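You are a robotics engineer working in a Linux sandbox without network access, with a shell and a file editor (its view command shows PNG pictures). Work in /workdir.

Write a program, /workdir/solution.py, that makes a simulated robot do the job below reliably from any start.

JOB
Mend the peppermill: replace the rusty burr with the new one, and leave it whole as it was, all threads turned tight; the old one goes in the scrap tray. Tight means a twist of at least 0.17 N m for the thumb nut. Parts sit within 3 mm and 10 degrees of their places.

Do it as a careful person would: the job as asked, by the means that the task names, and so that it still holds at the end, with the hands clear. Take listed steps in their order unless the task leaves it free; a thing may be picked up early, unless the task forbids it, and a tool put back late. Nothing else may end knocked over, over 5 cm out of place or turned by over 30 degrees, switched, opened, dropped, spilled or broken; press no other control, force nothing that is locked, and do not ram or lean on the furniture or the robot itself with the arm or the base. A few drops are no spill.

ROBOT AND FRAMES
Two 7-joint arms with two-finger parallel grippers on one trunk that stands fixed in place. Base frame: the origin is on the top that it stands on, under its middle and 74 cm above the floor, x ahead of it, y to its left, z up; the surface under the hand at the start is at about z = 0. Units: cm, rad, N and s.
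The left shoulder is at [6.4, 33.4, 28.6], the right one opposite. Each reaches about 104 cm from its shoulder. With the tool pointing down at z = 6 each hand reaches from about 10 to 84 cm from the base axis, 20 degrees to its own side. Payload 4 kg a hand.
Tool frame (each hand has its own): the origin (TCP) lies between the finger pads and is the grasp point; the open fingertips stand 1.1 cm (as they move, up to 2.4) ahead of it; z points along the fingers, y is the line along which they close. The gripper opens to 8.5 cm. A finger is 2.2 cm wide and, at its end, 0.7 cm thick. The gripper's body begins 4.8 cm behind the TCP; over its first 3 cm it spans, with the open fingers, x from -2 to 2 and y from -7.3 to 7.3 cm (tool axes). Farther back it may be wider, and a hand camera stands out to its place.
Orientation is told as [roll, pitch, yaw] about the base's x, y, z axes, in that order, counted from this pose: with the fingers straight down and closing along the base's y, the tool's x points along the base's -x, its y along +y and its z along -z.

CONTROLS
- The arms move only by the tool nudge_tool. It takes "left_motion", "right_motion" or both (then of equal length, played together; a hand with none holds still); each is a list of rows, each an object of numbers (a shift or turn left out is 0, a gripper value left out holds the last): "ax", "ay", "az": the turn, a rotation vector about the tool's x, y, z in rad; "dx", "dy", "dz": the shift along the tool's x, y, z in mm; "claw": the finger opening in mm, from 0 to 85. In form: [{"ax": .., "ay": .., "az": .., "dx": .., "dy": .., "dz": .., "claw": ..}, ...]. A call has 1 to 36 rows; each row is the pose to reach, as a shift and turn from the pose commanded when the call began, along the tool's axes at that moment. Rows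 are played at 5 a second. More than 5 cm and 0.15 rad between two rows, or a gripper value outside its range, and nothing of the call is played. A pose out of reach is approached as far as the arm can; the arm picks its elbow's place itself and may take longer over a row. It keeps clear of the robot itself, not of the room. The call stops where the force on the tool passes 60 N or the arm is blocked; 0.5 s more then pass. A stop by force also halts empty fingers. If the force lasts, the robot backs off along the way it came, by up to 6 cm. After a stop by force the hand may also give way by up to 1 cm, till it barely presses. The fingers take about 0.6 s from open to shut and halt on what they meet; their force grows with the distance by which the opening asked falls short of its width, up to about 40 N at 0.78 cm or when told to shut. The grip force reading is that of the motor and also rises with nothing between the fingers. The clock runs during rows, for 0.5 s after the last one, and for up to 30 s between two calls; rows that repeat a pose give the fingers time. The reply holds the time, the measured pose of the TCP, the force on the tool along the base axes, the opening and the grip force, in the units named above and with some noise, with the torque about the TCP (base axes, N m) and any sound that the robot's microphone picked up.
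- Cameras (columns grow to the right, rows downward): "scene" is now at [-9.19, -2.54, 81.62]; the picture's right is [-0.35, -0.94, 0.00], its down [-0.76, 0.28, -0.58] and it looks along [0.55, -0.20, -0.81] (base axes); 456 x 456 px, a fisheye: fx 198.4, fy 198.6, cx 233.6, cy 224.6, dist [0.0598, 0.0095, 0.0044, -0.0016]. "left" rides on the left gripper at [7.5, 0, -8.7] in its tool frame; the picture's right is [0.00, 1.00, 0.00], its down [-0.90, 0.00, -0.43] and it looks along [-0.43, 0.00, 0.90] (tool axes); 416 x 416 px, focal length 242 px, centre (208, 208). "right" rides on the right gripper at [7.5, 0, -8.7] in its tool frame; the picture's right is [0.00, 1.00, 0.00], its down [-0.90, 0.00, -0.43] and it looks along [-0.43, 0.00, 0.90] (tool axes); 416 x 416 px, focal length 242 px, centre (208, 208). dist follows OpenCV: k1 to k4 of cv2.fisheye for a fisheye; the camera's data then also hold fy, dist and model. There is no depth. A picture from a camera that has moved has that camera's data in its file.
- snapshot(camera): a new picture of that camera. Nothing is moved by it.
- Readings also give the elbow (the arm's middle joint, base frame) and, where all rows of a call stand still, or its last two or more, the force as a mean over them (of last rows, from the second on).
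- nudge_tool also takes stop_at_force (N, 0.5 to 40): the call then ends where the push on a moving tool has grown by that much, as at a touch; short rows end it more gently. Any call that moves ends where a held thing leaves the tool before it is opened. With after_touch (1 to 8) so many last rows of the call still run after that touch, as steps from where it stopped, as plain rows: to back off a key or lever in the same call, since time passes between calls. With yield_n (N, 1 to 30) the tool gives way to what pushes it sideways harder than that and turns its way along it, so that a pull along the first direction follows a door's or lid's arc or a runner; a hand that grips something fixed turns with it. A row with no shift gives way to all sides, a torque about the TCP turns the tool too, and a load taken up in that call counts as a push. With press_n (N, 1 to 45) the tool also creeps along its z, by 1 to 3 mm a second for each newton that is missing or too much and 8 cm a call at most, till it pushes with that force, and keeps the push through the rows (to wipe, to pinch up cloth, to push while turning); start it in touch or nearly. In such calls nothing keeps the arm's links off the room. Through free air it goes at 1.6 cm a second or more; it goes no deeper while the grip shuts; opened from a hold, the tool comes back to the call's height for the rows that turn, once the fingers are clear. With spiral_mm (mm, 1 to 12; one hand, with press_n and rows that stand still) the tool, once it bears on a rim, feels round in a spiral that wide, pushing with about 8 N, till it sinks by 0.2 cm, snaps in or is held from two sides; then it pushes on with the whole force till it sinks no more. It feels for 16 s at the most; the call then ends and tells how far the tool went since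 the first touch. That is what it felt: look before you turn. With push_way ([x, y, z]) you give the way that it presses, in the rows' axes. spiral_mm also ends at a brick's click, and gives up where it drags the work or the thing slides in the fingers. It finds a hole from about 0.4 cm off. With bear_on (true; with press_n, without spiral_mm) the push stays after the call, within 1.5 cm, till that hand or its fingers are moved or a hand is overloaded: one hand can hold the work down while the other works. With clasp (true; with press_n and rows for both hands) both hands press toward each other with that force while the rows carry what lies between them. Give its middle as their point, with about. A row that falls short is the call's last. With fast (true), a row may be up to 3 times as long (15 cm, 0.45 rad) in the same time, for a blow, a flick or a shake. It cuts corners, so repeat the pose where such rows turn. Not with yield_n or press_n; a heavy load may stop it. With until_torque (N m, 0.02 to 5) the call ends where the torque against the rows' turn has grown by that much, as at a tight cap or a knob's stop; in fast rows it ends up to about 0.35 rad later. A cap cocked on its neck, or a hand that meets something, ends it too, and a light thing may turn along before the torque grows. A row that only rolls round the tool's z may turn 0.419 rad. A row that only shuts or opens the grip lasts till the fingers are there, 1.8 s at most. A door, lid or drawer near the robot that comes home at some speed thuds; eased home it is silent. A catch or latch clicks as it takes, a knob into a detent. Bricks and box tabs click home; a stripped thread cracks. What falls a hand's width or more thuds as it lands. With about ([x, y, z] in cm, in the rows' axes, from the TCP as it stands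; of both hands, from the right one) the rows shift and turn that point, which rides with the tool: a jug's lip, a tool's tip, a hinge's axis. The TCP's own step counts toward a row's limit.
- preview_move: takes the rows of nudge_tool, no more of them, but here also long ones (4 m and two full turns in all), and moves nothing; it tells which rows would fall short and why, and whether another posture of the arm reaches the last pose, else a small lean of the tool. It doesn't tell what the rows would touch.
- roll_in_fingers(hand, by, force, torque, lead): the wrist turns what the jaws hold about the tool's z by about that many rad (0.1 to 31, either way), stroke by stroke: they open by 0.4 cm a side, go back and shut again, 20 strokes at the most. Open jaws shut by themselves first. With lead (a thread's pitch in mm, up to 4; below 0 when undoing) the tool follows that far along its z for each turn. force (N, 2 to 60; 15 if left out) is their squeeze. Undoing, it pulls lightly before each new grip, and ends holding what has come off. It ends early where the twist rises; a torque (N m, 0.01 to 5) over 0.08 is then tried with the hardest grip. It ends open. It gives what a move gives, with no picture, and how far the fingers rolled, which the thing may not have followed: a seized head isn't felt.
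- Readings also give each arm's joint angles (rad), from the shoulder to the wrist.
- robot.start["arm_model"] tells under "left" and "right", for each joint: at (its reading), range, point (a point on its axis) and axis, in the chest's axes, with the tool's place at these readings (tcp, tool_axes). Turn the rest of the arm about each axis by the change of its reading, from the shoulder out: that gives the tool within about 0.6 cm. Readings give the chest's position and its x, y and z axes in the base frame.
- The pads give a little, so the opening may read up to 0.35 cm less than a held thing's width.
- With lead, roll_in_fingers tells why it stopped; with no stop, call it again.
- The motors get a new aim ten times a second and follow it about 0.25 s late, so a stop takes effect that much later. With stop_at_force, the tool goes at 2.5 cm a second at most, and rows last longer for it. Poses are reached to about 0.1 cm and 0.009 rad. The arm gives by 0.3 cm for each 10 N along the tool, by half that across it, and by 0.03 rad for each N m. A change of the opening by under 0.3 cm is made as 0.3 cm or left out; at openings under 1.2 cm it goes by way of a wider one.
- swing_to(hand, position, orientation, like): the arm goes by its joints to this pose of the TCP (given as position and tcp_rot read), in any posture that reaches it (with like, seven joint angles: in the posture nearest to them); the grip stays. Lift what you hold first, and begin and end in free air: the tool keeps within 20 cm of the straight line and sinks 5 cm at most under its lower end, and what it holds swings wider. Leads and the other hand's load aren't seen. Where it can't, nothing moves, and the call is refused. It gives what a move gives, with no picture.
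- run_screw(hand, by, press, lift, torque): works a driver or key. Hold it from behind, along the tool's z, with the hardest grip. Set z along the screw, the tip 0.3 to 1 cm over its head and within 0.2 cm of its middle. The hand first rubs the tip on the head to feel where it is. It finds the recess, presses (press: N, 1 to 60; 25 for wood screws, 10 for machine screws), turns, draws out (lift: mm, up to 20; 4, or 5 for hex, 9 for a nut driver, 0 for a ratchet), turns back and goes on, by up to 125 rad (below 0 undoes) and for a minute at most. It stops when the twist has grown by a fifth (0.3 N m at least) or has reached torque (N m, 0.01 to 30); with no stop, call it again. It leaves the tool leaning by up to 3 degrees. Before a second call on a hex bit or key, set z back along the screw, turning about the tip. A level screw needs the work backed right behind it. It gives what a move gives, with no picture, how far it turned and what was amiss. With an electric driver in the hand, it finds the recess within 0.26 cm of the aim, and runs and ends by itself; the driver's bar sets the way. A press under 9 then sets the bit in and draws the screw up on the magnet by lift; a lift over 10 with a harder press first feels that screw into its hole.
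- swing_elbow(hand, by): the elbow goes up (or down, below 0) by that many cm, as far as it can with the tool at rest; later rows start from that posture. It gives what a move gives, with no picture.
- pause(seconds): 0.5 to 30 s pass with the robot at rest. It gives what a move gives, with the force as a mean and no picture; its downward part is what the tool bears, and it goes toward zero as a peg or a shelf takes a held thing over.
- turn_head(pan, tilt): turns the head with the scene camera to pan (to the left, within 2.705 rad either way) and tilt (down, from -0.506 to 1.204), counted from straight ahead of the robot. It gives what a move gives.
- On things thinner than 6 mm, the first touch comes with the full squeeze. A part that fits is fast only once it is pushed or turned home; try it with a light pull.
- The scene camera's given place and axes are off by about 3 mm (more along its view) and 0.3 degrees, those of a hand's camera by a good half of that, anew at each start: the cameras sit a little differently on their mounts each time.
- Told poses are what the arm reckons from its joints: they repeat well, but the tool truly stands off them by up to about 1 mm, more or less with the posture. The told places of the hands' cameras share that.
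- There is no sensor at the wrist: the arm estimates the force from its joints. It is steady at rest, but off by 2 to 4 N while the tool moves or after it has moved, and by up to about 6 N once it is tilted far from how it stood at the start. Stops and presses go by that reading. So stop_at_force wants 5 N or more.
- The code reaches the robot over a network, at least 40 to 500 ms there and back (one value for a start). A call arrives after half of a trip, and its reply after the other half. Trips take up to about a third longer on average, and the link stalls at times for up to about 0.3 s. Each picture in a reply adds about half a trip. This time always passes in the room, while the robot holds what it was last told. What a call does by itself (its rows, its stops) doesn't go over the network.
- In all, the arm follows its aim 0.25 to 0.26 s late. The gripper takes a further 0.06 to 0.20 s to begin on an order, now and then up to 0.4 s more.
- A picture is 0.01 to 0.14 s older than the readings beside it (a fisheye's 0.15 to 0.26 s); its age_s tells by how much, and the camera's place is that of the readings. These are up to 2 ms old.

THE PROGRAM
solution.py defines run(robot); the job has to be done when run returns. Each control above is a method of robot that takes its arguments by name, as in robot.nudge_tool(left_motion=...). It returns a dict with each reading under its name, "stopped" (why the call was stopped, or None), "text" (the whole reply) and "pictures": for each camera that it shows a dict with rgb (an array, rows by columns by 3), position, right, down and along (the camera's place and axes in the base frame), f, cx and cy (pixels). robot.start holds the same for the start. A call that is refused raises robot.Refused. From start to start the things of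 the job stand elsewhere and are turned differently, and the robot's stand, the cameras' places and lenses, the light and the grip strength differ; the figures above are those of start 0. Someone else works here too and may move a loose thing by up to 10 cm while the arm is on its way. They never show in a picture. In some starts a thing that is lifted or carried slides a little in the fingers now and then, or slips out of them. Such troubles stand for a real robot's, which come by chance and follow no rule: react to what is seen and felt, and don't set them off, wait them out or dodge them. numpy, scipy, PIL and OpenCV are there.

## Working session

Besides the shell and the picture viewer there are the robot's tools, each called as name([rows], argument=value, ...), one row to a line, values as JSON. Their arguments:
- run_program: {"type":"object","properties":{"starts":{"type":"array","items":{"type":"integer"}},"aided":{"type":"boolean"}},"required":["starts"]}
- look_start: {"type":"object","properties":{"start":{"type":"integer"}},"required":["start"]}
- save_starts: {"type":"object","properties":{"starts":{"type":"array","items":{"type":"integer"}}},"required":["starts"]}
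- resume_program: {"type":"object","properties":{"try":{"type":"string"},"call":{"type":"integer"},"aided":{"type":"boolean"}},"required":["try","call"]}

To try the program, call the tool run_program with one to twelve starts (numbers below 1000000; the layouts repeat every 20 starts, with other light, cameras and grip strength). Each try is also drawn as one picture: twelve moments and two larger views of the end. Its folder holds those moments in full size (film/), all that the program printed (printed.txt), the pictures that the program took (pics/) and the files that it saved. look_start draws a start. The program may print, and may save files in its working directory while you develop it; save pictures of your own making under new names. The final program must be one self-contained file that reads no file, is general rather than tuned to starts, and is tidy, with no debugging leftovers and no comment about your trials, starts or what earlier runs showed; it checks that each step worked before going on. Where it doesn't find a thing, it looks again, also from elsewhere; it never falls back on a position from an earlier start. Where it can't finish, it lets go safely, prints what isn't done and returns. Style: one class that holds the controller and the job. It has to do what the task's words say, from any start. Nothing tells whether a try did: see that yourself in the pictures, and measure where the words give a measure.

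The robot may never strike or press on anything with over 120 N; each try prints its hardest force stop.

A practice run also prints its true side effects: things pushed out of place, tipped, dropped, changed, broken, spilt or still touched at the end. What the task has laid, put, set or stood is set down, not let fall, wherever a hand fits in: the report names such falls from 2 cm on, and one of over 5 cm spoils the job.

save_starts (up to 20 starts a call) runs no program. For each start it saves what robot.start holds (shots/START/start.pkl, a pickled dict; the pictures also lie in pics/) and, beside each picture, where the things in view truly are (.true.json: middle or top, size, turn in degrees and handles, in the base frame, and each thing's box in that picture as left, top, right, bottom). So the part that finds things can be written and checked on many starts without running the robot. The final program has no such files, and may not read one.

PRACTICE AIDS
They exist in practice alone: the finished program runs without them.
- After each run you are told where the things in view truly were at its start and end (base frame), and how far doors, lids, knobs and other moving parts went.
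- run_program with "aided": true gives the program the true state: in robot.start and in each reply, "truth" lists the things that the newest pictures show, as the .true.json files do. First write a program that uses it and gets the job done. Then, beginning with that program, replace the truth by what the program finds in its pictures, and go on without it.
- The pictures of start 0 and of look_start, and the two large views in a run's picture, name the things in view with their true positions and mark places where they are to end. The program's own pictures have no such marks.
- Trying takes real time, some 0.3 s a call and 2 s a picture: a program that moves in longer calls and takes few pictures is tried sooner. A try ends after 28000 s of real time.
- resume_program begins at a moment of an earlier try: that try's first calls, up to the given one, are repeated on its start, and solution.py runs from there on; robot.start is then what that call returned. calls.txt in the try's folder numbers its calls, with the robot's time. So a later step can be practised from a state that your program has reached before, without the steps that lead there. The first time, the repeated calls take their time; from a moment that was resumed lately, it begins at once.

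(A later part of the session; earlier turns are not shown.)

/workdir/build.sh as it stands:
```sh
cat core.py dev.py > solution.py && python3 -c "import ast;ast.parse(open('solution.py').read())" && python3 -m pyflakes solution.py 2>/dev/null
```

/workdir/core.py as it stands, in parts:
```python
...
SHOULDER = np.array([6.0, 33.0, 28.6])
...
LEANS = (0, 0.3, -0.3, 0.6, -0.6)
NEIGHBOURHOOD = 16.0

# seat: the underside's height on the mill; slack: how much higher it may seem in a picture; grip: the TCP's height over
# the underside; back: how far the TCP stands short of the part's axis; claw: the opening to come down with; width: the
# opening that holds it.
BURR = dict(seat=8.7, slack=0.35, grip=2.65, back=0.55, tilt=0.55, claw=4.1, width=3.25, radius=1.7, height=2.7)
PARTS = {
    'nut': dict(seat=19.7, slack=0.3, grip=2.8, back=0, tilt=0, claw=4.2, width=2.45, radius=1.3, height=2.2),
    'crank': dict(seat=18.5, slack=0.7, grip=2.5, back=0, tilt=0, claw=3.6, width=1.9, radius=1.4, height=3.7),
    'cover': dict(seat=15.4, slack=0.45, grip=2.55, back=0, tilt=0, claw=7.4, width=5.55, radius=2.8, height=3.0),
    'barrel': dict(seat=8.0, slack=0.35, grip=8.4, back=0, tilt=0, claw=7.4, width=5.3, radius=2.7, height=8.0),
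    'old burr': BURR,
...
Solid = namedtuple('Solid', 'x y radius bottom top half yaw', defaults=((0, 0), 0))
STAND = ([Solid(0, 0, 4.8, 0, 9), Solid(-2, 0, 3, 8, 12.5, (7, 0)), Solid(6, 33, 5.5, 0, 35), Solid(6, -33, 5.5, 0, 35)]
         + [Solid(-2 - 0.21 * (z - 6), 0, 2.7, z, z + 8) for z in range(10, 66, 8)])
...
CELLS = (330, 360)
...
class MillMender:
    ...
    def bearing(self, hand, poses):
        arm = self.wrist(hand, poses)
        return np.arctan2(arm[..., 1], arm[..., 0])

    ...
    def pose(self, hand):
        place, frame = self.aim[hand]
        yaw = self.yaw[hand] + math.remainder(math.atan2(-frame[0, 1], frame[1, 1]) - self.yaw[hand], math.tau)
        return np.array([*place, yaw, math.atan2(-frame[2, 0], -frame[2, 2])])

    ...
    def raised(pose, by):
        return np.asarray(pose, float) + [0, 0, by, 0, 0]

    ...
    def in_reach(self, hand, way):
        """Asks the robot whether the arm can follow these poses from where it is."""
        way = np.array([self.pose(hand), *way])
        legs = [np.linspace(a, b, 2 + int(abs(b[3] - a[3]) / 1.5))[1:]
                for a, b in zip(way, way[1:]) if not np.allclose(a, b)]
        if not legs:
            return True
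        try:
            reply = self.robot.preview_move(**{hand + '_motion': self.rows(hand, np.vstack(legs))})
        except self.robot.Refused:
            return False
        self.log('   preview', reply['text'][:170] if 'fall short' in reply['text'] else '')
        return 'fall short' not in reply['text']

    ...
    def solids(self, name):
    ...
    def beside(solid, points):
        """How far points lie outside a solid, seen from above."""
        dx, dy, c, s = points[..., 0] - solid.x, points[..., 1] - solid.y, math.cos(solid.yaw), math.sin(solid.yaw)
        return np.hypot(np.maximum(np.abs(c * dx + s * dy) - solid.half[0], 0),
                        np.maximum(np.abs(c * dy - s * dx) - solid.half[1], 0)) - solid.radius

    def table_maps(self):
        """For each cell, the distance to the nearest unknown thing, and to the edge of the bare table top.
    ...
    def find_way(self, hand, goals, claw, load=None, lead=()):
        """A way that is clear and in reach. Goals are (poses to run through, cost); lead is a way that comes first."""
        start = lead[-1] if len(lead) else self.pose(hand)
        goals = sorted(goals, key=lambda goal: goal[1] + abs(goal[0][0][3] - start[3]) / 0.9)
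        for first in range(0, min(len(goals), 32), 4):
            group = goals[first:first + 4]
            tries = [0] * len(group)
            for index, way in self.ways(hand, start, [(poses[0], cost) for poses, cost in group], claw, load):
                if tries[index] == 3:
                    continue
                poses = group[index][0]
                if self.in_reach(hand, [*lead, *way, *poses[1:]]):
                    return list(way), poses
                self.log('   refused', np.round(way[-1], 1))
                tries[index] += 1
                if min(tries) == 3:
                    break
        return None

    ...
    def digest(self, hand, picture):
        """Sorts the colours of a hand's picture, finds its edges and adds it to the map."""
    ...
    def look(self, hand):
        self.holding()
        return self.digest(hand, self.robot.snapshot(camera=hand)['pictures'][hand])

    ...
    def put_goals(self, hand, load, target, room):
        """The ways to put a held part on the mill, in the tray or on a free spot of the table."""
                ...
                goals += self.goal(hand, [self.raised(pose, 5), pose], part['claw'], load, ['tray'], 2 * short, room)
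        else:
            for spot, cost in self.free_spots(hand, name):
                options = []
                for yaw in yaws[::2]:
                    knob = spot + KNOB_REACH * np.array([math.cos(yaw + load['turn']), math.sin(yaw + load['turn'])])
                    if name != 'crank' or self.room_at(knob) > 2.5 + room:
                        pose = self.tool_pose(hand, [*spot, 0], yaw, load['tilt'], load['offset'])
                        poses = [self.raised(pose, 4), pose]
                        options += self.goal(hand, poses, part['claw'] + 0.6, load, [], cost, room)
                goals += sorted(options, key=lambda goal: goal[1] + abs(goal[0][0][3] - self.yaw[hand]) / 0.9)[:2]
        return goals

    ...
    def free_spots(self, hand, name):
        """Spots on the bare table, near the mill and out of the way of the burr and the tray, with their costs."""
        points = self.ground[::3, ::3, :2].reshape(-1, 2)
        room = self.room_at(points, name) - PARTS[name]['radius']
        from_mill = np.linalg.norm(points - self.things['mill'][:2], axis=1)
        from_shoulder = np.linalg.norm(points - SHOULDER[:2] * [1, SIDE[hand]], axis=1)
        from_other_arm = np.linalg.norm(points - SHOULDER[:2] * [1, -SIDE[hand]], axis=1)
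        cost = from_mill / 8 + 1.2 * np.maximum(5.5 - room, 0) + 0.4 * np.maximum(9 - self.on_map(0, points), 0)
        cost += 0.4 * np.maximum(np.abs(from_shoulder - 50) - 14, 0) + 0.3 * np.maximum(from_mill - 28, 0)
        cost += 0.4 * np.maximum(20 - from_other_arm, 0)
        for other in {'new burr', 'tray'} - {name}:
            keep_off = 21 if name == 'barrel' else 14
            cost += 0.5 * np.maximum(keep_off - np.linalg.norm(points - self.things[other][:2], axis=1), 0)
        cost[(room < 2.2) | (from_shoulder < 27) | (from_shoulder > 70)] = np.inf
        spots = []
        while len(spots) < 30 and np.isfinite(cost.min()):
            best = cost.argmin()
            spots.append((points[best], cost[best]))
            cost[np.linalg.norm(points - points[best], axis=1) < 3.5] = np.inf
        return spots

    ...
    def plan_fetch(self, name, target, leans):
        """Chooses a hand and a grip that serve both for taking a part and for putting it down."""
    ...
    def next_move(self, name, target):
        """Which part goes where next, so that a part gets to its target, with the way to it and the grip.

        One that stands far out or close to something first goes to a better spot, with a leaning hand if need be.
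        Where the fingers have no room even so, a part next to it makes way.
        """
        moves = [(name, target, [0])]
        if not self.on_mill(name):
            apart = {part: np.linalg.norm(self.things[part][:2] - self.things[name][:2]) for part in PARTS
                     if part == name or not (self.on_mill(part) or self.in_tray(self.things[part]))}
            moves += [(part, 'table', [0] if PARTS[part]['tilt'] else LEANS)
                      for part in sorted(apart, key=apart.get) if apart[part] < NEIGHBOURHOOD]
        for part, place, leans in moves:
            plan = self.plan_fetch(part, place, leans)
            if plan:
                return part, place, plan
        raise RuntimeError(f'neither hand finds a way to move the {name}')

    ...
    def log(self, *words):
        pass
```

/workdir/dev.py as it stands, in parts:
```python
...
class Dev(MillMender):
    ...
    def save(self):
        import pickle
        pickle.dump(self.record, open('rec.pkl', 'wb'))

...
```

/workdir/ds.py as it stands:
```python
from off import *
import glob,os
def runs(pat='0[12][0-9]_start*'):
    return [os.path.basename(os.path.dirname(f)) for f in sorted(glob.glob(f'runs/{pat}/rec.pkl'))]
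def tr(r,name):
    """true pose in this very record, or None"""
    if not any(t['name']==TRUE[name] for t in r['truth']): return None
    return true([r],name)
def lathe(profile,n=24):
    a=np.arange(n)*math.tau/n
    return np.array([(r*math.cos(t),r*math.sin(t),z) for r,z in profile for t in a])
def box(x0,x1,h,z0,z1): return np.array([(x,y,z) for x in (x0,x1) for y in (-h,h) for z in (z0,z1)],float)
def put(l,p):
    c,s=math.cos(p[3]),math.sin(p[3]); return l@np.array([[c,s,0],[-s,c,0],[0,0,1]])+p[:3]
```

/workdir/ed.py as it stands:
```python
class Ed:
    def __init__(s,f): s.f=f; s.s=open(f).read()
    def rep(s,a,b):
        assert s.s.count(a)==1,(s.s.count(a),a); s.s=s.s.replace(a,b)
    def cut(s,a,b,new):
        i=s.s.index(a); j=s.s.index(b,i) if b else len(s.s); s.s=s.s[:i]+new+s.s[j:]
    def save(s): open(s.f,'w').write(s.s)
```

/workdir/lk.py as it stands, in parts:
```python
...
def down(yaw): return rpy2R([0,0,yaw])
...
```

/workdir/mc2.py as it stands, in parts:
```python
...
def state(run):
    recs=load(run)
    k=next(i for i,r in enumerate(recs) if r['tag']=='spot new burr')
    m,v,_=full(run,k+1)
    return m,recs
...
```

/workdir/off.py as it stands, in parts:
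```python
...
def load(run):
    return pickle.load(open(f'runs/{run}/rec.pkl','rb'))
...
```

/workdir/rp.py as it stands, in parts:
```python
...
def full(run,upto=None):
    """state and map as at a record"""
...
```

```bash
cd /workdir && cat > ex11.py <<'EOF'


def run(robot):
    np.set_printoptions(suppress=True, linewidth=200)
    import glob
    from PIL import Image
    m = Dev(robot)
    m.hand = 'right'
    m.lens_shift['right'] = np.zeros(3)
    for f in sorted(glob.glob('/workdir/runs/062_start4007/pics/*.json'), key=lambda f: int(f.split('/')[-1].split('_')[0])):
        n = int(f.split('/')[-1].split('_')[0])
        if 'true' in f or 'scene' in f or n > 392 or n in (313,):
            continue
        j = json.load(open(f))
        pic = {k: np.array(j[k]) for k in ('position', 'right', 'down', 'along')}
        pic.update(f=242., cx=208., cy=208.)
        pic.update({k: j[k] for k in ('f', 'cx', 'cy') if k in j})
        pic['rgb'] = np.array(Image.open(f[:-5] + '.png').convert('RGB'))
        MillMender.digest(m, 'left' if 'left' in f else 'right', pic)
    mill = np.array([13.8, 4.9, 0, -math.pi / 2])
    m.things['mill'] = mill
    for name in ('new burr', 'barrel', 'cover', 'crank'):
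        m.things[name] = mill + [0, 0, PARTS[name]['seat'], 0]
    m.things['tray'] = np.array([5.6, -18.4, 0, 1.48])
    m.things['old burr'] = np.array([6.7, -18.2, 0.4, 0])
    m.things['nut'] = np.array([-3.1, 15.5, 0, 0])
    m.log('POSE', m.pose('right'), m.state['right_joint angles'])
    preview = robot.preview_move
    def in_reach(hand, way, inner=m.in_reach):
        m.log('WAY', np.round(way, 1).tolist())
        return inner(hand, way)
    m.in_reach = in_reach
    print(m.plan_fetch('nut', 'mill', [0]))
    m.look('right')
    m.save()
EOF
sed -i "s/reply\['text'\]\[:170\]/reply['text'][:400]/" core.py; cat core.py dev.py ex11.py > solution.py; sed -n 349,354p runs/062_start4007/calls.txt
```

```text
349 486.9 s nudge_tool
350 488.3 s nudge_tool
351 489.6 s nudge_tool
352 489.7 s snapshot
353 490.0 s preview_move
354 490.1 s preview_move
```

resume_program(try="062_start4007", call=352, aided=true)

```text
start 4007: the program ran to its end; ended at 502 s after 97 calls; force stops 0; side effects: none; picture: runs/063_start4007/film.png
truly, at the start (base frame, cm): new burr middle [12.7, -7.5, 1.4], turned 166.0 degrees; mill barrel middle [14.0, 5.0, 12.0], turned -90.0 degrees; domed cover middle [14.0, 5.0, 16.9], turned -90.0 degrees; mill crank middle [14.0, 1.3, 20.4], turned -90.0 degrees; thumb nut middle [14.0, 5.0, 20.8], turned -90.0 degrees; mill scrap top [5.6, -18.4, 0.4], turned 85.0 degrees; leaflet middle [39.1, -21.0, 13.3], turned 90.0 degrees; meat pide middle [57.5, -30.5, 2.1], turned 92.0 degrees; leaflet middle [35.6, 31.0, 13.3], turned -101.0 degrees; white pizza box right lid wing middle [60.4, -5.8, 0.2], turned to 0.0 degrees (shut 90.0, open 0.0); spinach pide middle [65.0, -30.5, 2.1], turned 88.0 degrees
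truly, at the end (base frame, cm): new burr middle [13.9, 5.0, 10.1], turned -158.0 degrees; mill barrel middle [13.8, 4.9, 12.0], turned -89.0 degrees; domed cover middle [13.8, 4.9, 16.9], turned -81.0 degrees; mill crank middle [13.8, 1.2, 20.1], turned -90.0 degrees; thumb nut middle [-3.1, 15.6, 1.1], turned -89.0 degrees; rusty burr middle [6.7, -18.2, 1.8], turned -149.0 degrees; mill scrap top [5.6, -18.4, 0.4], turned 85.0 degrees; pepper mill base middle [13.9, 5.0, 10.3], turned -90.0 degrees; leaflet middle [35.6, 31.0, 13.3], turned -101.0 degrees; scrap tray middle [5.6, -18.4, 1.1], turned 85.0 degrees; leaflet middle [39.1, -21.0, 13.3], turned 90.0 degrees
truly, parts that move: white pizza box right lid wing turns from 90 (shut) to 0 (open) degrees: 0 at the start, 0 to 0 on the way, 0 at the end; white pizza box right side turns from 90 (shut) to 0 (open) degrees: 0 at the start, 0 to 0 on the way, 0 at the end; white pizza box right front ear turns from 90 (shut) to 0 (open) degrees: -0 at the start, -0 to -0 on the way, -0 at the end; white pizza box right back ear turns from 90 (shut) to 0 (open) degrees: 0 at the start, 0 to 0 on the way, 0 at the end; white pizza box front wall turns from 90 (shut) to 0 (open) degrees: -0 at the start, -0 to -0 on the way, -0 at the end; white pizza box wall top turns from 90 (shut) to 0 (open) degrees: -0 at the start, -0 to -0 on the way, -0 at the end; white pizza box inner wall turns from 90 (shut) to 0 (open) degrees: 0 at the start, 0 to 0 on the way, 0 at the end
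None
```

```bash
cd /workdir && grep -v "PIC\|refused" runs/063_start4007/log.txt | cut -c1-420 | head -24; grep -v "PIC\|WAY\|refused" runs/063_start4007/log.txt | sed -e 's/[0-9.]\+/N/g' | cut -c1-300 | sort | uniq -c | sort -rn | head
```

```text
 489.7 POSE [13.69        5.02       28.68        4.71218531 -0.003     ] [-0.998, -0.391, -1.984, 1.66, -0.368, 1.33, 0.646]
 489.7 WAY [[13.7, 5.0, 28.7, 4.7, -0.0], [5.3, 10.3, 28.7, 4.3, -0.0], [-3.1, 15.5, 8.7, 3.9, 0.0], [-3.1, 15.5, 8.7, 3.9, 0.0], [-3.1, 15.5, 2.8, 3.9, 0.0]]
 489.7    preview right hand would fall short: row 2, 3 (row 2: the arm would meet the robot's body; short by 5.4 cm and 0.105 rad; another posture of the arm reaches the last pose)
 489.7 WAY [[13.7, 5.0, 28.7, 4.7, -0.0], [5.3, 10.3, 28.7, 4.7, -0.0], [-3.1, 15.5, 8.7, 3.9, 0.0], [-3.1, 15.5, 8.7, 3.9, 0.0], [-3.1, 15.5, 2.8, 3.9, 0.0]]
 489.7    preview right hand would fall short: row 2, 3 (row 2: the arm would meet the robot's body; short by 6.2 cm and 0.209 rad; another posture of the arm reaches the last pose)
 489.7 WAY [[13.7, 5.0, 28.7, 4.7, -0.0], [5.3, 10.3, 28.7, 4.7, -0.0], [-3.1, 15.5, 8.7, 4.7, 0.0], [-3.1, 15.5, 8.7, 4.7, 0.0], [-3.1, 15.5, 2.8, 4.7, 0.0]]
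 489.7    preview right hand would fall short: row 2, 3 (row 2: the arm would meet the robot's body; short by 3.2 cm and 0.0 rad; another posture of the arm reaches the last pose)
 489.7 WAY [[13.7, 5.0, 28.7, 4.7, -0.0], [5.3, 10.3, 28.7, 5.1, -0.0], [-3.1, 15.5, 8.7, 5.5, 0.0], [-3.1, 15.5, 8.7, 5.5, 0.0], [-3.1, 15.5, 2.8, 5.5, 0.0]]
 489.7    preview right hand would fall short: row 2, 3 (row 2: the arm would meet the robot's body; short by 3.3 cm and 0.052 rad; another posture of the arm reaches the last pose)
 489.7 WAY [[13.7, 5.0, 28.7, 4.7, -0.0], [5.3, 10.3, 28.7, 4.7, -0.0], [-3.1, 15.5, 8.7, 5.5, 0.0], [-3.1, 15.5, 8.7, 5.5, 0.0], [-3.1, 15.5, 2.8, 5.5, 0.0]]
 489.7    preview right hand would fall short: row 3 (row 3: the arm would meet the robot's body; short by 0.4 cm and 0.0 rad; another posture of the arm reaches the last pose)
 489.7 WAY [[13.7, 5.0, 28.7, 4.7, -0.0], [5.3, 10.3, 28.7, 4.9, -0.0], [-3.1, 15.5, 8.7, 5.1, 0.0], [-3.1, 15.5, 8.7, 5.1, 0.0], [-3.1, 15.5, 2.8, 5.1, 0.0]]
 489.7    preview right hand would fall short: row 2, 3 (row 2: the arm would meet the robot's body; short by 3.1 cm and 0.035 rad; another posture of the arm reaches the last pose)
 489.7 WAY [[13.7, 5.0, 28.7, 4.7, -0.0], [5.3, 10.3, 28.7, 4.7, -0.0], [-3.1, 15.5, 8.7, 5.1, 0.0], [-3.1, 15.5, 8.7, 5.1, 0.0], [-3.1, 15.5, 2.8, 5.1, 0.0]]
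 489.7    preview right hand would fall short: row 2, 3 (row 2: the arm would meet the robot's body; short by 2.2 cm and 0.035 rad; another posture of the arm reaches the last pose)
 489.7 WAY [[13.7, 5.0, 28.7, 4.7, -0.0], [5.3, 10.3, 28.7, 4.7, -0.0], [-3.1, 15.5, 8.7, 4.7, 0.0], [-3.1, 15.5, 8.7, 4.7, 0.0], [-3.1, 15.5, 2.8, 4.7, 0.0]]
 489.7    preview right hand would fall short: row 2, 3 (row 2: the arm would meet the robot's body; short by 3.2 cm and 0.0 rad; another posture of the arm reaches the last pose)
 489.7 WAY [[13.7, 5.0, 28.7, 4.7, -0.0], [5.3, 10.3, 21.3, 4.9, -0.0], [-3.1, 15.5, 14.0, 5.1, 0.0], [-3.1, 15.5, 8.7, 5.1, 0.0], [-3.1, 15.5, 2.8, 5.1, 0.0]]
 489.7    preview right hand would fall short: row 2, 4 (row 2: the arm would meet the robot's body; short by 1.0 cm and 0.017 rad; another posture of the arm reaches the last pose)
 489.7 WAY [[13.7, 5.0, 28.7, 4.7, -0.0], [5.3, 10.3, 21.3, 5.1, -0.0], [-3.1, 15.5, 14.0, 5.5, 0.0], [-3.1, 15.5, 8.7, 5.5, 0.0], [-3.1, 15.5, 2.8, 5.5, 0.0]]
 489.7    preview right hand would fall short: row 2, 4 (row 2: the arm would meet the robot's body; short by 1.0 cm and 0.035 rad; another posture of the arm reaches the last pose)
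 489.7 WAY [[13.7, 5.0, 28.7, 4.7, -0.0], [5.3, 10.3, 28.7, 4.7, -0.0], [-3.1, 15.5, 14.0, 3.9, 0.0], [-3.1, 15.5, 8.7, 3.9, 0.0], [-3.1, 15.5, 2.8, 3.9, 0.0]]
 489.7    preview right hand would fall short: row 2, 4 (row 2: the arm would meet the robot's body; short by 3.8 cm and 0.157 rad; another posture of the arm reaches the last pose)
 489.7 WAY [[13.7, 5.0, 28.7, 4.7, -0.0], [5.3, 10.3, 28.7, 4.7, -0.0], [-3.1, 15.5, 14.0, 4.7, 0.0], [-3.1, 15.5, 8.7, 4.7, 0.0], [-3.1, 15.5, 2.8, 4.7, 0.0]]
     58  N    preview right hand would fall short: row N, N (row N: the arm would meet the robot's body; short by N cm and N rad; another posture of the arm reaches the last pose)
     38  N    preview right hand would fall short: row N (row N: the arm would meet the robot's body; short by N cm and N rad; another posture of the arm reaches the last pose)
      1  N POSE [N        N       N        N -N     ] [-N, -N, -N, N, -N, N, N]
```

```bash
cd /workdir && cat > ex12.py <<'EOF'


def run(robot):
    m = Dev(robot)
    m.log = lambda *a: None
    hand = 'right'
    for y in (-18, -12, 9, 15, 21, 27):
        row = []
        for x in range(-12, 16, 3):
            n = 0
            for tw in (1.2, 2.2, 3.1, 4.1, 5.1):
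                g = np.array([x, y, 2.8, 0, 0.])
                g[3] = m.bearing(hand, g) + tw
                n += m.in_reach(hand, [m.raised(g, 26), m.raised(g, 6), g])
            row.append(n)
        print(y, row)
EOF
cat core.py dev.py ex12.py > solution.py
```

```text
(no output)
```

resume_program(try="062_start4007", call=352)

```text
start 4007: the program ran to its end; ended at 519 s after 300 calls; force stops 0; side effects: none; picture: runs/064_start4007/film.png
truly, at the start (base frame, cm): new burr middle [12.7, -7.5, 1.4], turned 166.0 degrees; mill barrel middle [14.0, 5.0, 12.0], turned -90.0 degrees; domed cover middle [14.0, 5.0, 16.9], turned -90.0 degrees; mill crank middle [14.0, 1.3, 20.4], turned -90.0 degrees; thumb nut middle [14.0, 5.0, 20.8], turned -90.0 degrees; mill scrap top [5.6, -18.4, 0.4], turned 85.0 degrees; leaflet middle [39.1, -21.0, 13.3], turned 90.0 degrees; meat pide middle [57.5, -30.5, 2.1], turned 92.0 degrees; leaflet middle [35.6, 31.0, 13.3], turned -101.0 degrees; white pizza box right lid wing middle [60.4, -5.8, 0.2], turned to 0.0 degrees (shut 90.0, open 0.0); spinach pide middle [65.0, -30.5, 2.1], turned 88.0 degrees
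truly, at the end (base frame, cm): mill barrel middle [13.8, 4.9, 12.0], turned -89.0 degrees; domed cover middle [13.8, 4.9, 16.9], turned -81.0 degrees; mill crank middle [13.8, 1.2, 20.1], turned -90.0 degrees; thumb nut middle [-3.1, 15.6, 1.1], turned -89.0 degrees; rusty burr middle [6.7, -18.2, 1.8], turned -149.0 degrees; mill scrap top [5.6, -18.4, 0.4], turned 85.0 degrees; pepper mill base middle [13.9, 5.0, 10.3], turned -90.0 degrees; leaflet middle [35.6, 31.0, 13.3], turned -101.0 degrees; scrap tray middle [5.6, -18.4, 1.1], turned 85.0 degrees; leaflet middle [39.1, -21.0, 13.3], turned 90.0 degrees
truly, parts that move: white pizza box right lid wing turns from 90 (shut) to 0 (open) degrees: 0 at the start, 0 to 0 on the way, 0 at the end
-18 [1, 0, 0, 0, 0, 0, 0, 0, 0, 0]
-12 [0, 0, 1, 5, 0, 0, 0, 0, 0, 3]
9 [0, 0, 0, 0, 1, 3, 3, 5, 5, 5]
15 [0, 0, 0, 5, 5, 5, 5, 5, 5, 5]
21 [0, 0, 0, 0, 1, 1, 0, 1, 1, 4]
27 [0, 0, 0, 0, 0, 0, 0, 0, 0, 0]
```

```bash
cd /workdir && cat > /tmp/e.py <<'EOF'
import sys; sys.path.insert(0,'/workdir')
from ed import Ed
e=Ed('core.py')
e.rep('''        cost += 0.4 * np.maximum(20 - from_other_arm, 0)
''','''        cost += 0.4 * np.maximum(20 - from_other_arm, 0) + 0.7 * np.maximum(SHOULDER[0] - 2 - points[:, 0], 0)
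''')
e.rep('''        """Spots on the bare table, near the mill and out of the way of the burr and the tray, with their costs."""''',
'''        """Spots on the bare table, near the mill, in easy reach and away from the burr and the tray, with their costs."""''')
e.save()
EOF
python3 /tmp/e.py; cat off.py | head -50; cat > sp.py <<'EOF'
from rp import *
import sys
R=[r for r in runs('0[2-6][0-9]_start*') if r>'027']
seen=set(); ims=[]
for run in R[::-1]:
    n=int(run.split('start')[1])%20
    if n in seen: continue
    recs=load(run)
    k=next((i for i,r in enumerate(recs) if r['tag']=='spot nut'),None)
    if k is None or recs[k]['things']['mill'][0]>30: continue
    seen.add(n)
    m,v,_=full(run,k+1)
    im=np.zeros((*CELLS,3),np.uint8); im[m.table_maps()[1]>0]=(150,110,70); im[m.table_maps()[0]==0]=(230,230,230)
    out=[]
    for name in ('nut','crank','cover','barrel'):
        load_=dict(name=name,offset=np.array([0,0,PARTS[name]['grip']]),turn=0.,tilt=0)
        g=sorted(m.put_goals(m.hand,load_,'table',0.8),key=lambda g:g[1])
        p=g[0][0][1]; m.things[name]=np.array([p[0],p[1],0,p[3]]); out.append((name,np.round(p[:2]).tolist(),round(float(g[0][1]),1)))
    for s in STAND[:4]+[s for nm in m.things for s in m.solids(nm)]:
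        if s.bottom<1: im[m.beside(s,m.ground)<0]=(255,255,0)
    ims.append(im[::-1,::-1][80:310]); print(run,m.hand,out)
cv2.imwrite('m.png',np.hstack(ims)[...,::-1])
EOF
python3 sp.py
```

```text
import pickle, numpy as np, cv2, sys, math
from PIL import Image
from core import *
class Stub:
    Refused=Exception
    def __init__(s,start): s.start=start
    def preview_move(s,**k): return {'text':'ok'}
def load(run):
    return pickle.load(open(f'runs/{run}/rec.pkl','rb'))
def make(run=None):
    st=pickle.load(open('shots/0/start.pkl','rb'))
    m=MillMender(Stub(st)); return m
TRUE = {'nut': 'thumb nut', 'crank': 'mill crank', 'cover': 'domed cover', 'barrel': 'mill barrel', 'old burr': 'rusty burr',
        'new burr': 'new burr', 'mill': 'pepper mill base', 'tray': 'scrap tray'}
def true(recs,name):
    known={}
    for r in recs:
        for t in r['truth']: known[t['name']]=t
    t=known.get(TRUE[name])
    if name=='mill' and not t:
        t=known.get('mill crank'); yaw=math.radians(t['yaw']); return np.array([t['centre'][0]-3.72*math.cos(yaw),t['centre'][1]-3.72*math.sin(yaw),0,yaw])
    if name=='tray' and not t:
        t=known.get('mill scrap'); return np.array([*t['top'][:2],0,math.radians(t['yaw'])])
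    if not t: return None
    yaw=math.radians(t['yaw']); p=np.array([*t['centre'][:2],t['foot_top_z'][0],yaw])
    if name=='crank':
        p[:2]-=(3.72+0.032*t['tilt'])*np.array([math.cos(yaw),math.sin(yaw)]); p[2]+=0.14*t['tilt']
    return p
def draw(m):
    D,B=m.table_maps(); im=np.zeros(D.shape+(3,),np.uint8)
    im[B>0]=(70,110,50); im[B>4]=(90,160,70); im[D==0]=(250,220,40)
    for s in STAND+[s for n in m.things for s in m.solids(n)]:
        im[np.abs(m.beside(s,m.ground))<0.25]=255
    return im[::-1,::-1].copy()
def sheet(T,cols,out='v/a.png'):
    T=list(T)
    while len(T)%cols: T.append(T[0]*0)
    Image.fromarray(np.vstack([np.hstack(T[i:i+cols]) for i in range(0,len(T),cols)])).save(out)
if __name__=='__main__':
    T=[]
    for run in sys.argv[1:]:
        recs=load(run); m=make()
        for r in recs: m.digest(r['camera'],r['picture'])
        for n in ('mill','tray','new burr'): m.things[n]=true(recs,n)
        T.append(draw(m))
    sheet(T,4)
060_start618 right [('nut', [16.0, 18.0], 2.6), ('crank', [8.0, 18.0], 5.0), ('cover', [0.0, 13.0], 7.2), ('barrel', [23.0, 17.0], 10.3)]
060_start617 right [('nut', [21.0, 18.0], 2.3), ('crank', [12.0, 19.0], 4.7), ('cover', [28.0, 8.0], 6.2), ('barrel', [18.0, 28.0], 6.2)]
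060_start607 right [('nut', [4.0, 17.0], 3.4), ('crank', [11.0, 19.0], 6.9), ('cover', [-3.0, 16.0], 11.2), ('barrel', [22.0, -8.0], 13.1)]
```

View /workdir/m.png

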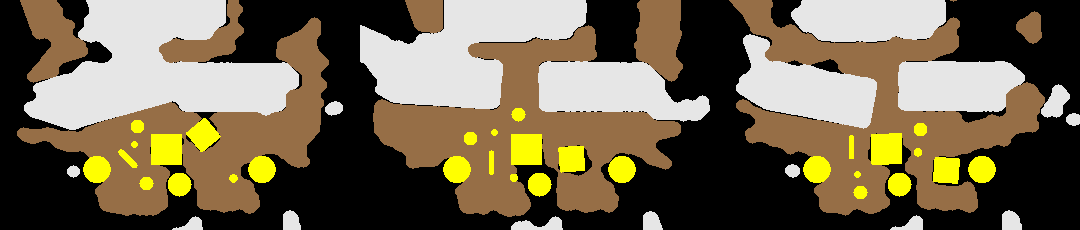

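```bash
cd /workdir && cat > /tmp/e.py <<'EOF'
import sys; sys.path.insert(0,'/workdir')
from ed import Ed
e=Ed('core.py')
e.rep(''' + 0.7 * np.maximum(SHOULDER[0] - 2 - points[:, 0], 0)''','')
e.rep('''        """Spots on the bare table, near the mill, in easy reach and away from the burr and the tray, with their costs."""''',
'''        """Spots on the bare table, near the mill and out of the way of the burr and the tray, with their costs."""''')
e.rep('''                if tries[index] == 3:
                    continue
''','''                # Where the short cuts are refused, the arm may still get by straight up, across and straight down.
                if tries[index] == 5 or tries[index] >= 3 and way[:3, 2].min() < 27:
                    continue
''')
e.rep("if min(tries) == 3:","if min(tries) == 5:")
e.rep('''        for part, place, leans in moves:
            plan = self.plan_fetch(part, place, leans)
''','''        for index, (part, place, leans) in enumerate(moves):
            if index:
                self.blocked.append(Solid(*self.things[part][:2], 3, 0, 0))
            plan = self.plan_fetch(part, place, leans)
''')
e.save()
EOF
python3 /tmp/e.py; cat > /tmp/e2.py <<'EOF'
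import sys; sys.path.insert(0,'/workdir')
from ed import Ed
e=Ed('ex11.py')
e.cut("    preview = robot.preview_move","    m.save()","""    m.steps = m.steps[-1:]
    m.tight = False
    m.find_things = m.find_room = lambda: None
    m.run()
""")
e.rep("m.lens_shift['right'] = np.zeros(3)","m.lens_shift['right'] = np.zeros(3)\n    m.maps = None")
e.save()
EOF
python3 /tmp/e2.py; cat core.py dev.py ex11.py > solution.py
```

```text
(no output)
```

resume_program(try="062_start4007", call=352, aided=true)

```text
start 4007: the program ran to its end; ended at 726 s after 308 calls; force stops 0; side effects: none; picture: runs/065_start4007/film.png
truly, at the start (base frame, cm): new burr middle [12.7, -7.5, 1.4], turned 166.0 degrees; mill barrel middle [14.0, 5.0, 12.0], turned -90.0 degrees; domed cover middle [14.0, 5.0, 16.9], turned -90.0 degrees; mill crank middle [14.0, 1.3, 20.4], turned -90.0 degrees; thumb nut middle [14.0, 5.0, 20.8], turned -90.0 degrees; mill scrap top [5.6, -18.4, 0.4], turned 85.0 degrees; leaflet middle [39.1, -21.0, 13.3], turned 90.0 degrees; meat pide middle [57.5, -30.5, 2.1], turned 92.0 degrees; leaflet middle [35.6, 31.0, 13.3], turned -101.0 degrees; white pizza box right lid wing middle [60.4, -5.8, 0.2], turned to 0.0 degrees (shut 90.0, open 0.0); spinach pide middle [65.0, -30.5, 2.1], turned 88.0 degrees
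truly, at the end (base frame, cm): mill barrel middle [13.8, 4.9, 12.0], turned -89.0 degrees; domed cover middle [13.8, 5.0, 16.9], turned -81.0 degrees; mill crank middle [13.7, 1.3, 20.3], turned -92.0 degrees; thumb nut middle [13.8, 5.0, 20.8], turned -165.0 degrees; rusty burr middle [6.7, -18.2, 1.8], turned -149.0 degrees; mill scrap top [5.6, -18.4, 0.4], turned 85.0 degrees; leaflet middle [35.6, 31.0, 13.3], turned -101.0 degrees; leaflet middle [39.1, -21.0, 13.3], turned 90.0 degrees
truly, parts that move: white pizza box right lid wing turns from 90 (shut) to 0 (open) degrees: 0 at the start, 0 to 0 on the way, 0 at the end
The mill has its new burr and is tight again; the rusty burr is in the scrap tray.
```

```bash
cd /workdir && grep -v "PIC\|   fit" runs/065_start4007/log.txt | grep -v "preview right hand would" | sed -e 's/ q \[[^]]*\] e \[[^]]*\]//' -e 's/  */ /g' | cut -c1-150 | awk '{k=$2 $3 $4 $5 $6; if($2=="refused"){n++; last=$0; next} if(n){print last, "x" n; n=0} print}' | head -70
```

```text
 489.7 POSE [13.68 5.02 28.69 4.71218531 -0.003 ] [-0.998, -0.391, -1.984, 1.66, -0.368, 1.33, 0.646]
 489.7 TRANSFER nut mill
 489.7 refused [-3.1 15.5 8.7 7.1 0. ] x220
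 489.7 preview 
 489.7 refused [13.3 17.7 6.8 3.9 -0.3] x4
 489.7 preview 
 517.5 . nudge r [5.41, 10.09, 28.77] [-0.002, 0.0, -1.571] F [-0.7, -0.8, 1.5] w 8.48 
 519.6 . nudge r [-2.77, 15.02, 8.67] [-0.004, 0.297, -0.786] F [1.1, -0.7, 0.0] w 8.48 
 519.6 SPOT nut True [-3.1 15.78 0. 0. ] err [0. 0.18 0. 0. ] tilt 0 | mill 
 521.0 . nudge r [-2.78, 15.36, 5.37] [-0.004, 0.297, -0.786] F [0.6, 0.7, -0.3] w 4.24 
 522.8 . nudge r {'stop_at_force': 9} [-2.76, 15.3, 2.8] [-0.004, 0.297, -0.786] F [-0.5, 0.0, 0.9] w 4.24 
 524.5 . nudge r [-2.77, 15.31, 2.8] [-0.002, 0.297, -0.786] F [-0.2, -0.1, 0.7] w 2.48 
 524.5 load nut [-0.04 -0.03 -0.01] 0.5
 526.1 . nudge r [-2.8, 15.36, 6.84] [-0.002, 0.297, -0.786] F [1.6, -0.1, -1.5] w 2.48 [in hand [-0.14, -0.01, -0.0] tilt 1]
 526.1 preview 
 527.7 . nudge r [9.11, 17.6, 6.73] [-0.005, 0.297, -0.786] F [0.1, 0.3, -0.1] w 2.48 [in hand [-0.09, 0.03, 0.0] tilt 1]
 527.7 load nut [ 0.03 0. -0.1 ] 0.47
 527.7 OVER table True [in hand [-0.16, -0.04, -0.02] tilt 1] 
 528.7 . nudge r [9.15, 17.53, 5.29] [-0.002, 0.297, -0.786] F [0.4, -0.2, 0.8] w 2.48 [in hand [-0.07, -0.02, -0.03] tilt 1]
 531.6 . nudge r {'stop_at_force': 6.0} [9.13, 17.6, 2.79] [-0.002, 0.297, -0.786] F [0.4, 1.5, 1.9] w 2.48 12 (right hand): TOUCH [in hand [-0.07, 0.
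 532.6 . nudge r [9.13, 17.59, 2.79] [-0.002, 0.297, -0.786] F [0.4, 1.0, 1.5] w 4.2 
 533.6 . nudge r [9.09, 17.52, 5.75] [-0.002, 0.298, -0.785] F [-1.0, -0.5, 1.2] w 4.2 
 535.1 . nudge r [9.2, 17.62, 8.67] [-0.004, 0.297, -0.787] F [0.4, -0.4, -0.2] w 8.52 
 535.1 SPOT nut True [ 8.78 17.96 0. 0. ] err [-0.02 0.16 0. 0. ] tilt 0 | mill 
 535.1 preview 
 535.1 preview 
 537.5 . nudge r [8.82, 17.86, 8.75] [-0.005, -0.002, 0.002] F [0.1, 0.5, -0.3] w 8.52 
 537.5 SPOT nut True [ 8.66 17.93 0. 0. ] err [-0.14 0.13 0. 0. ] tilt 0 | mill 
 538.9 . nudge r [8.66, 17.85, 5.38] [-0.005, -0.002, 0.002] F [-0.3, 0.7, -0.2] w 4.2 
 540.7 . nudge r {'stop_at_force': 9} [8.68, 17.86, 2.79] [-0.005, -0.002, 0.0] F [0.2, -0.9, 1.2] w 4.2 
 541.9 . nudge r [8.66, 17.88, 2.81] [-0.005, -0.002, 0.0] F [0.1, -0.2, 1.8] w 2.48 
 541.9 load nut [0.04 0.06 0. ] 0.45
 543.6 . nudge r [8.6, 17.89, 6.86] [-0.005, -0.002, 0.002] F [-0.9, -0.4, -0.4] w 2.48 [in hand [-0.23, -0.04, 0.06] tilt 0]
 543.6 preview 
 546.0 . nudge r [11.27, 11.39, 25.95] [-0.005, -0.002, -0.782] F [0.2, 0.8, -0.6] w 2.48 [in hand [-0.25, -0.09, 0.05] tilt 0]
 547.1 . nudge r [13.79, 4.8, 25.9] [-0.005, -0.002, -0.78] F [-1.3, -0.7, -0.2] w 2.48 [in hand [-0.18, -0.04, 0.0] tilt 0]
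 547.1 load nut [ 0. 0. -0.02] 0.3
 547.1 OVER mill True [in hand [-0.18, -0.04, 0.0] tilt 0] [13.75 4.96 0. -1.57] err [-0.15 -0.04 0. -0.03] tilt 0
 548.4 . nudge r [13.79, 4.86, 24.41] [-0.005, -0.004, -0.782] F [-0.3, 0.8, -0.3] w 2.48 [in hand [-0.21, -0.08, 0.01] tilt 0]
 550.1 . nudge r {'stop_at_force': 5} [13.77, 5.1, 23.11] [-0.004, 0.0, -0.78] F [-1.3, 2.5, 0.9] w 2.48 5 (right hand): TOUCH [in hand [-0.2, -0.03, 
 550.1 MOUNT nut 0.01
 553.9 . nudge r [13.99, 5.04, 23.07] [-0.002, 0.0, -2.781] F [4.1, 0.9, 0.5] w 2.48 [in hand [-0.13, -0.05, -0.03] tilt 0]
 553.9 drift [ 0.29 0.03 -0.01]
 555.6 . nudge r {'stop_at_force': 7} [13.97, 5.03, 23.07] [0.0, 0.005, -2.782] F [3.1, 1.7, -1.7] w 2.48 4 (right hand): TOUCH [in hand [-0.12, -0.06
 556.4 . nudge r [13.97, 5.03, 23.07] [0.0, 0.005, -2.782] F [3.0, 1.7, -1.7] w 2.48 [in hand [-0.12, -0.06, -0.03] tilt 0]
 557.8 . nudge r [13.97, 5.03, 23.06] [0.0, 0.005, -2.782] F [-0.2, -0.1, 0.4] w 3.6 [in hand [-0.12, -0.06, -0.04] tilt 0]
 558.9 . nudge r [13.52, 4.96, 23.11] [0.005, -0.005, -2.557] F [0.0, -1.2, 1.4] w 3.6 [in hand [0.32, 0.1, 0.01] tilt 0]
 558.9 drift [-0.23 -0. 0.04]
 559.9 . nudge r [13.72, 5.0, 23.09] [0.007, -0.005, -2.559] F [0.0, 0.0, -0.8] w 3.6 [in hand [0.13, 0.02, -0.01] tilt 0]
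 560.9 . nudge r [13.73, 4.94, 23.12] [0.007, -0.005, -2.56] F [0.1, -2.1, 0.2] w 2.44 [in hand [0.16, -0.04, 0.02] tilt 0]
 561.9 . nudge r [13.73, 4.93, 23.11] [0.0, 0.0, -2.56] F [0.2, -0.8, 0.5] w 3.52 [in hand [0.15, -0.03, 0.01] tilt 0]
 564.0 . nudge r [13.73, 4.96, 23.02] [-0.005, -0.001, -0.979] F [0.5, -0.5, -0.2] w 3.52 [in hand [-0.09, 0.12, -0.08] tilt 0]
 565.0 . nudge r [13.84, 4.99, 23.07] [-0.002, -0.002, -0.983] F [2.9, 1.9, 0.1] w 2.4 [in hand [-0.05, 0.0, -0.03] tilt 0]
 566.2 . nudge r [13.74, 4.99, 23.06] [-0.002, -0.002, -0.983] F [0.5, 0.7, 0.3] w 3.52 [in hand [-0.11, 0.08, -0.04] tilt 0]
 568.5 . nudge r [13.8, 4.92, 23.04] [0.002, 0.002, 0.632] F [-0.2, -0.4, -0.3] w 3.52 [in hand [-0.17, -0.06, -0.06] tilt 0]
 569.6 . nudge r [13.8, 4.93, 23.05] [-0.002, 0.004, 0.63] F [-1.0, -0.3, 0.7] w 2.4 [in hand [-0.17, -0.06, -0.05] tilt 0]
 577.6 . nudge r {'press_n': 4} [13.88, 4.95, 22.96] [-0.002, 0.002, 2.112] F [2.2, 0.5, 5.1] w 2.4 [in hand [-0.07, -0.1, -0.04] tilt 0]
 579.1 . nudge r [13.88, 4.94, 22.95] [-0.002, 0.002, 2.11] F [0.0, 0.3, 0.1] w 3.52 [in hand [-0.08, -0.1, -0.05] tilt 0]
 584.1 . nudge r [13.86, 4.97, 22.95] [-0.003, 0.0, 0.63] F [0.1, -0.4, 0.3] w 3.52 [in hand [-0.08, -0.05, -0.05] tilt 0]
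 585.1 . nudge r [13.85, 4.98, 22.96] [-0.004, 0.0, 0.629] F [-0.2, -0.4, 0.4] w 2.44 [in hand [-0.09, -0.06, -0.04] tilt 0]
 593.1 . nudge r {'press_n': 4} [13.86, 4.99, 22.85] [-0.004, 0.002, 2.11] F [2.3, -0.6, 5.2] w 2.44 [in hand [-0.08, -0.0, -0.05] tilt 0]
 594.5 . nudge r [13.85, 4.98, 22.84] [-0.002, 0.002, 2.108] F [-0.2, 0.0, 0.7] w 3.6 [in hand [-0.08, -0.02, -0.06] tilt 0]
 599.6 . nudge r [13.79, 5.01, 22.92] [-0.002, 0.0, 0.63] F [-1.8, 1.2, -0.1] w 3.6 [in hand [-0.04, -0.07, 0.02] tilt 0]
 600.8 . nudge r [13.8, 4.97, 22.93] [-0.002, 0.0, 0.629] F [-0.9, 1.2, 0.3] w 2.48 [in hand [-0.05, -0.03, 0.03] tilt 0]
 608.8 . nudge r {'press_n': 4} [13.85, 4.99, 22.8] [-0.002, 0.0, 2.108] F [2.5, -0.1, 3.4] w 2.44 [in hand [-0.07, -0.02, -0.0] tilt 0]
 610.4 . nudge r [13.84, 4.99, 22.79] [-0.002, 0.002, 2.107] F [-1.2, 0.1, 0.8] w 3.6 [in hand [-0.07, -0.03, -0.01] tilt 0]
 615.5 . nudge r [13.78, 4.99, 22.92] [0.0, 0.002, 0.628] F [-0.2, 0.2, 0.1] w 3.6 [in hand [-0.06, -0.06, 0.12] tilt 0]
 616.9 . nudge r [13.81, 4.97, 22.82] [-0.005, 0.0, 0.627] F [-0.4, -1.4, 0.7] w 2.48 [in hand [-0.04, -0.02, 0.02] tilt 0]
 624.9 . nudge r {'press_n': 4} [13.84, 5.01, 22.72] [0.0, 0.004, 2.11] F [1.0, -0.9, 3.3] w 2.44 [in hand [-0.06, -0.02, -0.08] tilt 0]
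 625.9 . nudge r [13.75, 4.99, 22.55] [0.0, 0.004, 2.11] F [0.4, -0.5, -0.8] w 3.6 [in hand [-0.03, -0.11, -0.25] tilt 0]
```

```bash
cd /workdir && grep -v "PIC\|   fit" runs/065_start4007/log.txt | sed -n 3,90p | paste - - | cut -c1-260 | sed -e 's/right hand would fall short//' -e 's/another posture of the arm reaches the last pose/AP/' -e 's/489.7//g' -e 's/  */ /g' | head -44
```

```text
 preview : row 2, 3 (row 2: the arm would meet the robot's body; short by 3.3 cm and 0.035 rad; AP)	 refused [-3.1 15.5 8.7 5.1 0. ]
 preview : row 2, 3 (row 2: the arm would meet the robot's body; short by 5.4 cm and 0.105 rad; AP)	 refused [-3.1 15.5 8.7 3.9 0. ]
 preview : row 2, 3 (row 2: the arm would meet the robot's body; short by 3.2 cm and 0.0 rad; AP)	 refused [-3.1 15.5 8.7 4.7 0. ]
 preview : row 2, 3 (row 2: the arm would meet the robot's body; short by 6.2 cm and 0.209 rad; AP)	 refused [-3.1 15.5 8.7 3.9 0. ]
 preview : row 2, 3 (row 2: the arm would meet the robot's body; short by 3.3 cm and 0.052 rad; AP)	 refused [-3.1 15.5 8.7 5.5 0. ]
 preview : row 3 (row 3: the arm would meet the robot's body; short by 0.4 cm and 0.0 rad; AP)	 refused [-3.1 15.5 8.7 5.5 0. ]
 preview : row 2, 3 (row 2: the arm would meet the robot's body; short by 2.2 cm and 0.035 rad; AP)	 refused [-3.1 15.5 8.7 5.1 0. ]
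 preview : row 2, 3 (row 2: the arm would meet the robot's body; short by 3.2 cm and 0.0 rad; AP)	 refused [-3.1 15.5 8.7 4.7 0. ]
 preview : row 2, 4 (row 2: the arm would meet the robot's body; short by 1.0 cm and 0.017 rad; AP)	 refused [-3.1 15.5 8.7 5.1 0. ]
 preview : row 2, 4 (row 2: the arm would meet the robot's body; short by 1.0 cm and 0.035 rad; AP)	 refused [-3.1 15.5 8.7 5.5 0. ]
 preview : row 2, 4 (row 2: the arm would meet the robot's body; short by 1.9 cm and 0.0 rad; AP)	 refused [-3.1 15.5 8.7 4.7 0. ]
 preview : row 2, 4 (row 2: the arm would meet the robot's body; short by 3.8 cm and 0.157 rad; AP)	 refused [-3.1 15.5 8.7 3.9 0. ]
 preview : row 4 (row 4: the arm would meet the robot's body; short by 0.4 cm and 0.0 rad; AP)	 refused [-3.1 15.5 8.7 3.9 0. ]
 preview : row 4 (row 4: the arm would meet the robot's body; short by 0.7 cm and 0.0 rad; AP)	 refused [-3.1 15.5 8.7 5.1 0. ]
 preview : row 4 (row 4: the arm would meet the robot's body; short by 0.4 cm and 0.0 rad; AP)	 refused [-3.1 15.5 8.7 5.5 0. ]
 preview : row 4 (row 4: the arm would meet the robot's body; short by 0.5 cm and 0.0 rad; AP)	 refused [-3.1 15.5 8.7 4.7 0. ]
 preview : row 4 (row 4: the arm would meet the robot's body; short by 0.7 cm and 0.0 rad; AP)	 refused [-3.1 15.5 8.7 5.1 0. ]
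 preview : row 4 (row 4: the arm would meet the robot's body; short by 0.5 cm and 0.0 rad; AP)	 refused [-3.1 15.5 8.7 3.9 0. ]
 preview : row 4 (row 4: the arm would meet the robot's body; short by 0.5 cm and 0.0 rad; AP)	 refused [-3.1 15.5 8.7 4.7 0. ]
 preview : row 4 (row 4: the arm would meet the robot's body; short by 0.4 cm and 0.0 rad; AP)	 refused [-3.1 15.5 8.7 5.5 0. ]
 preview : row 2, 3 (row 2: the arm would meet the robot's body; short by 6.6 cm and 0.175 rad; AP)	 refused [-3.1 15.5 8.7 3.5 0. ]
 preview : row 3 (row 3: the arm would meet the robot's body; short by 0.5 cm and 0.0 rad; AP)	 refused [-3.1 15.5 8.7 5.9 0. ]
 preview : row 2, 3 (row 2: the arm would meet the robot's body; short by 7.1 cm and 0.384 rad; AP)	 refused [-3.1 15.5 8.7 3.5 0. ]
 preview : row 3 (row 3: the arm would meet the robot's body; short by 0.4 cm and 0.0 rad; AP)	 refused [-3.1 15.5 8.7 5.9 0. ]
 preview : row 4 (row 4: the arm would meet the robot's body; short by 0.4 cm and 0.0 rad; AP)	 refused [-3.1 15.5 8.7 5.9 0. ]
 preview : row 2, 3 (row 2: the arm would meet the robot's body; short by 7.4 cm and 0.262 rad; AP)	 refused [-3.1 15.5 8.7 3.1 0. ]
 preview : row 2, 3 (row 2: the arm would meet the robot's body; short by 4.3 cm and 0.035 rad; AP)	 refused [-3.1 15.5 8.7 4.3 0. ]
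 preview : row 2, 3 (row 2: the arm would meet the robot's body; short by 5.2 cm and 0.087 rad; AP)	 refused [-3.1 15.5 8.7 4.3 0. ]
 preview : row 2, 4 (row 2: the arm would meet the robot's body; short by 3.3 cm and 0.105 rad; AP)	 refused [-3.1 15.5 8.7 3.5 0. ]
 preview : row 3, 4 (row 3: the arm would meet the robot's body; short by 8.4 cm and 0.593 rad; AP)	 refused [-3.1 15.5 8.7 3.1 0. ]
 preview : row 2, 4 (row 2: the arm would meet the robot's body; short by 3.8 cm and 0.175 rad; AP)	 refused [-3.1 15.5 8.7 3.1 0. ]
 preview : row 2, 4 (row 2: the arm would meet the robot's body; short by 1.9 cm and 0.017 rad; AP)	 refused [-3.1 15.5 8.7 4.3 0. ]
 preview : row 4 (row 4: the arm would meet the robot's body; short by 0.5 cm and 0.0 rad; AP)	 refused [-3.1 15.5 8.7 3.5 0. ]
 preview : row 4 (row 4: the arm would meet the robot's body; short by 0.7 cm and 0.0 rad; AP)	 refused [-3.1 15.5 8.7 3.5 0. ]
 preview : row 4 (row 4: the arm would meet the robot's body; short by 0.4 cm and 0.0 rad; AP)	 refused [-3.1 15.5 8.7 5.9 0. ]
 preview : row 4 (row 4: the arm would meet the robot's body; short by 0.4 cm and 0.0 rad; AP)	 refused [-3.1 15.5 8.7 5.9 0. ]
 preview : row 4 (row 4: the arm would meet the robot's body; short by 0.4 cm and 0.0 rad; AP)	 refused [-3.1 15.5 8.7 4.3 0. ]
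 preview : row 4 (row 4: the arm would meet the robot's body; short by 0.4 cm and 0.0 rad; AP)	 refused [-3.1 15.5 8.7 4.3 0. ]
 preview : row 4 (row 4: the arm would meet the robot's body; short by 0.4 cm and 0.0 rad; AP)	 refused [-3.1 15.5 8.7 3.1 0. ]
 preview : row 4 (row 4: the arm would meet the robot's body; short by 0.4 cm and 0.0 rad; AP)	 refused [-3.1 15.5 8.7 3.1 0. ]
 preview : row 3 (row 3: the arm would meet the robot's body; short by 0.6 cm and 0.0 rad; AP)	 refused [-3.1 15.5 8.7 6.3 0. ]
 preview : row 3 (row 3: the arm would meet the robot's body; short by 0.7 cm and 0.0 rad; AP)	 refused [-3.1 15.5 8.7 6.7 0. ]
 preview : row 2, 3 (row 2: the arm would meet the robot's body; short by 7.3 cm and 0.314 rad; AP)	 refused [-3.1 15.5 8.7 2.7 0. ]
 preview : row 3 (row 3: the arm would meet the robot's body; short by 0.6 cm and 0.0 rad; AP)	 refused [-3.1 15.5 8.7 6.7 0. ]
```

```bash
cd /workdir && cat > /tmp/e.py <<'EOF'
import sys; sys.path.insert(0,'/workdir')
from ed import Ed
e=Ed('core.py')
e.rep("if tries[index] == 5 or","if tries[index] == 4 or")
e.rep("if min(tries) == 5:","if min(tries) == 4:")
e.rep("poses = [self.raised(pose, 4), pose]\n","poses = [self.raised(pose, 4), *pose + LEEWAY, pose]\n")
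e.rep('''NEIGHBOURHOOD = 16.0
''','''NEIGHBOURHOOD = 16.0

# How far round a spot on the table the arm has to reach, so that it surely gets at a part there again.
LEEWAY = np.array([(x, y, -0.8, 0, 0) for x, y in ((1.5, 0), (0, 1.5), (-1.5, 0), (0, -1.5))])
''')
e.save()
EOF
python3 /tmp/e.py; sed -n 10,26p core.py; sh build.sh
```

```text
from scipy.spatial.transform import Rotation

# Lengths are in cm. A tool pose is (x, y, z, yaw, tilt); a thing's pose is (x, y, z, yaw) of its underside.
SIDE = {'left': 1, 'right': -1}
SHOULDER = np.array([6.0, 33.0, 28.6])
TOOL_LENGTH = 31.0
UPPER_ARM, FOREARM = 42.1, 31.4
WRIST_RANGE = (26.0, 72.8)
WIDE = 8.5
ARM_GIVE = 0.04
TILTS = (0.7, 0.35, 0, -0.35, -0.7, -1.15)
LEANS = (0, 0.3, -0.3, 0.6, -0.6)
NEIGHBOURHOOD = 16.0

# How far round a spot on the table the arm has to reach, so that it surely gets at a part there again.
LEEWAY = np.array([(x, y, -0.8, 0, 0) for x, y in ((1.5, 0), (0, 1.5), (-1.5, 0), (0, -1.5))])
```

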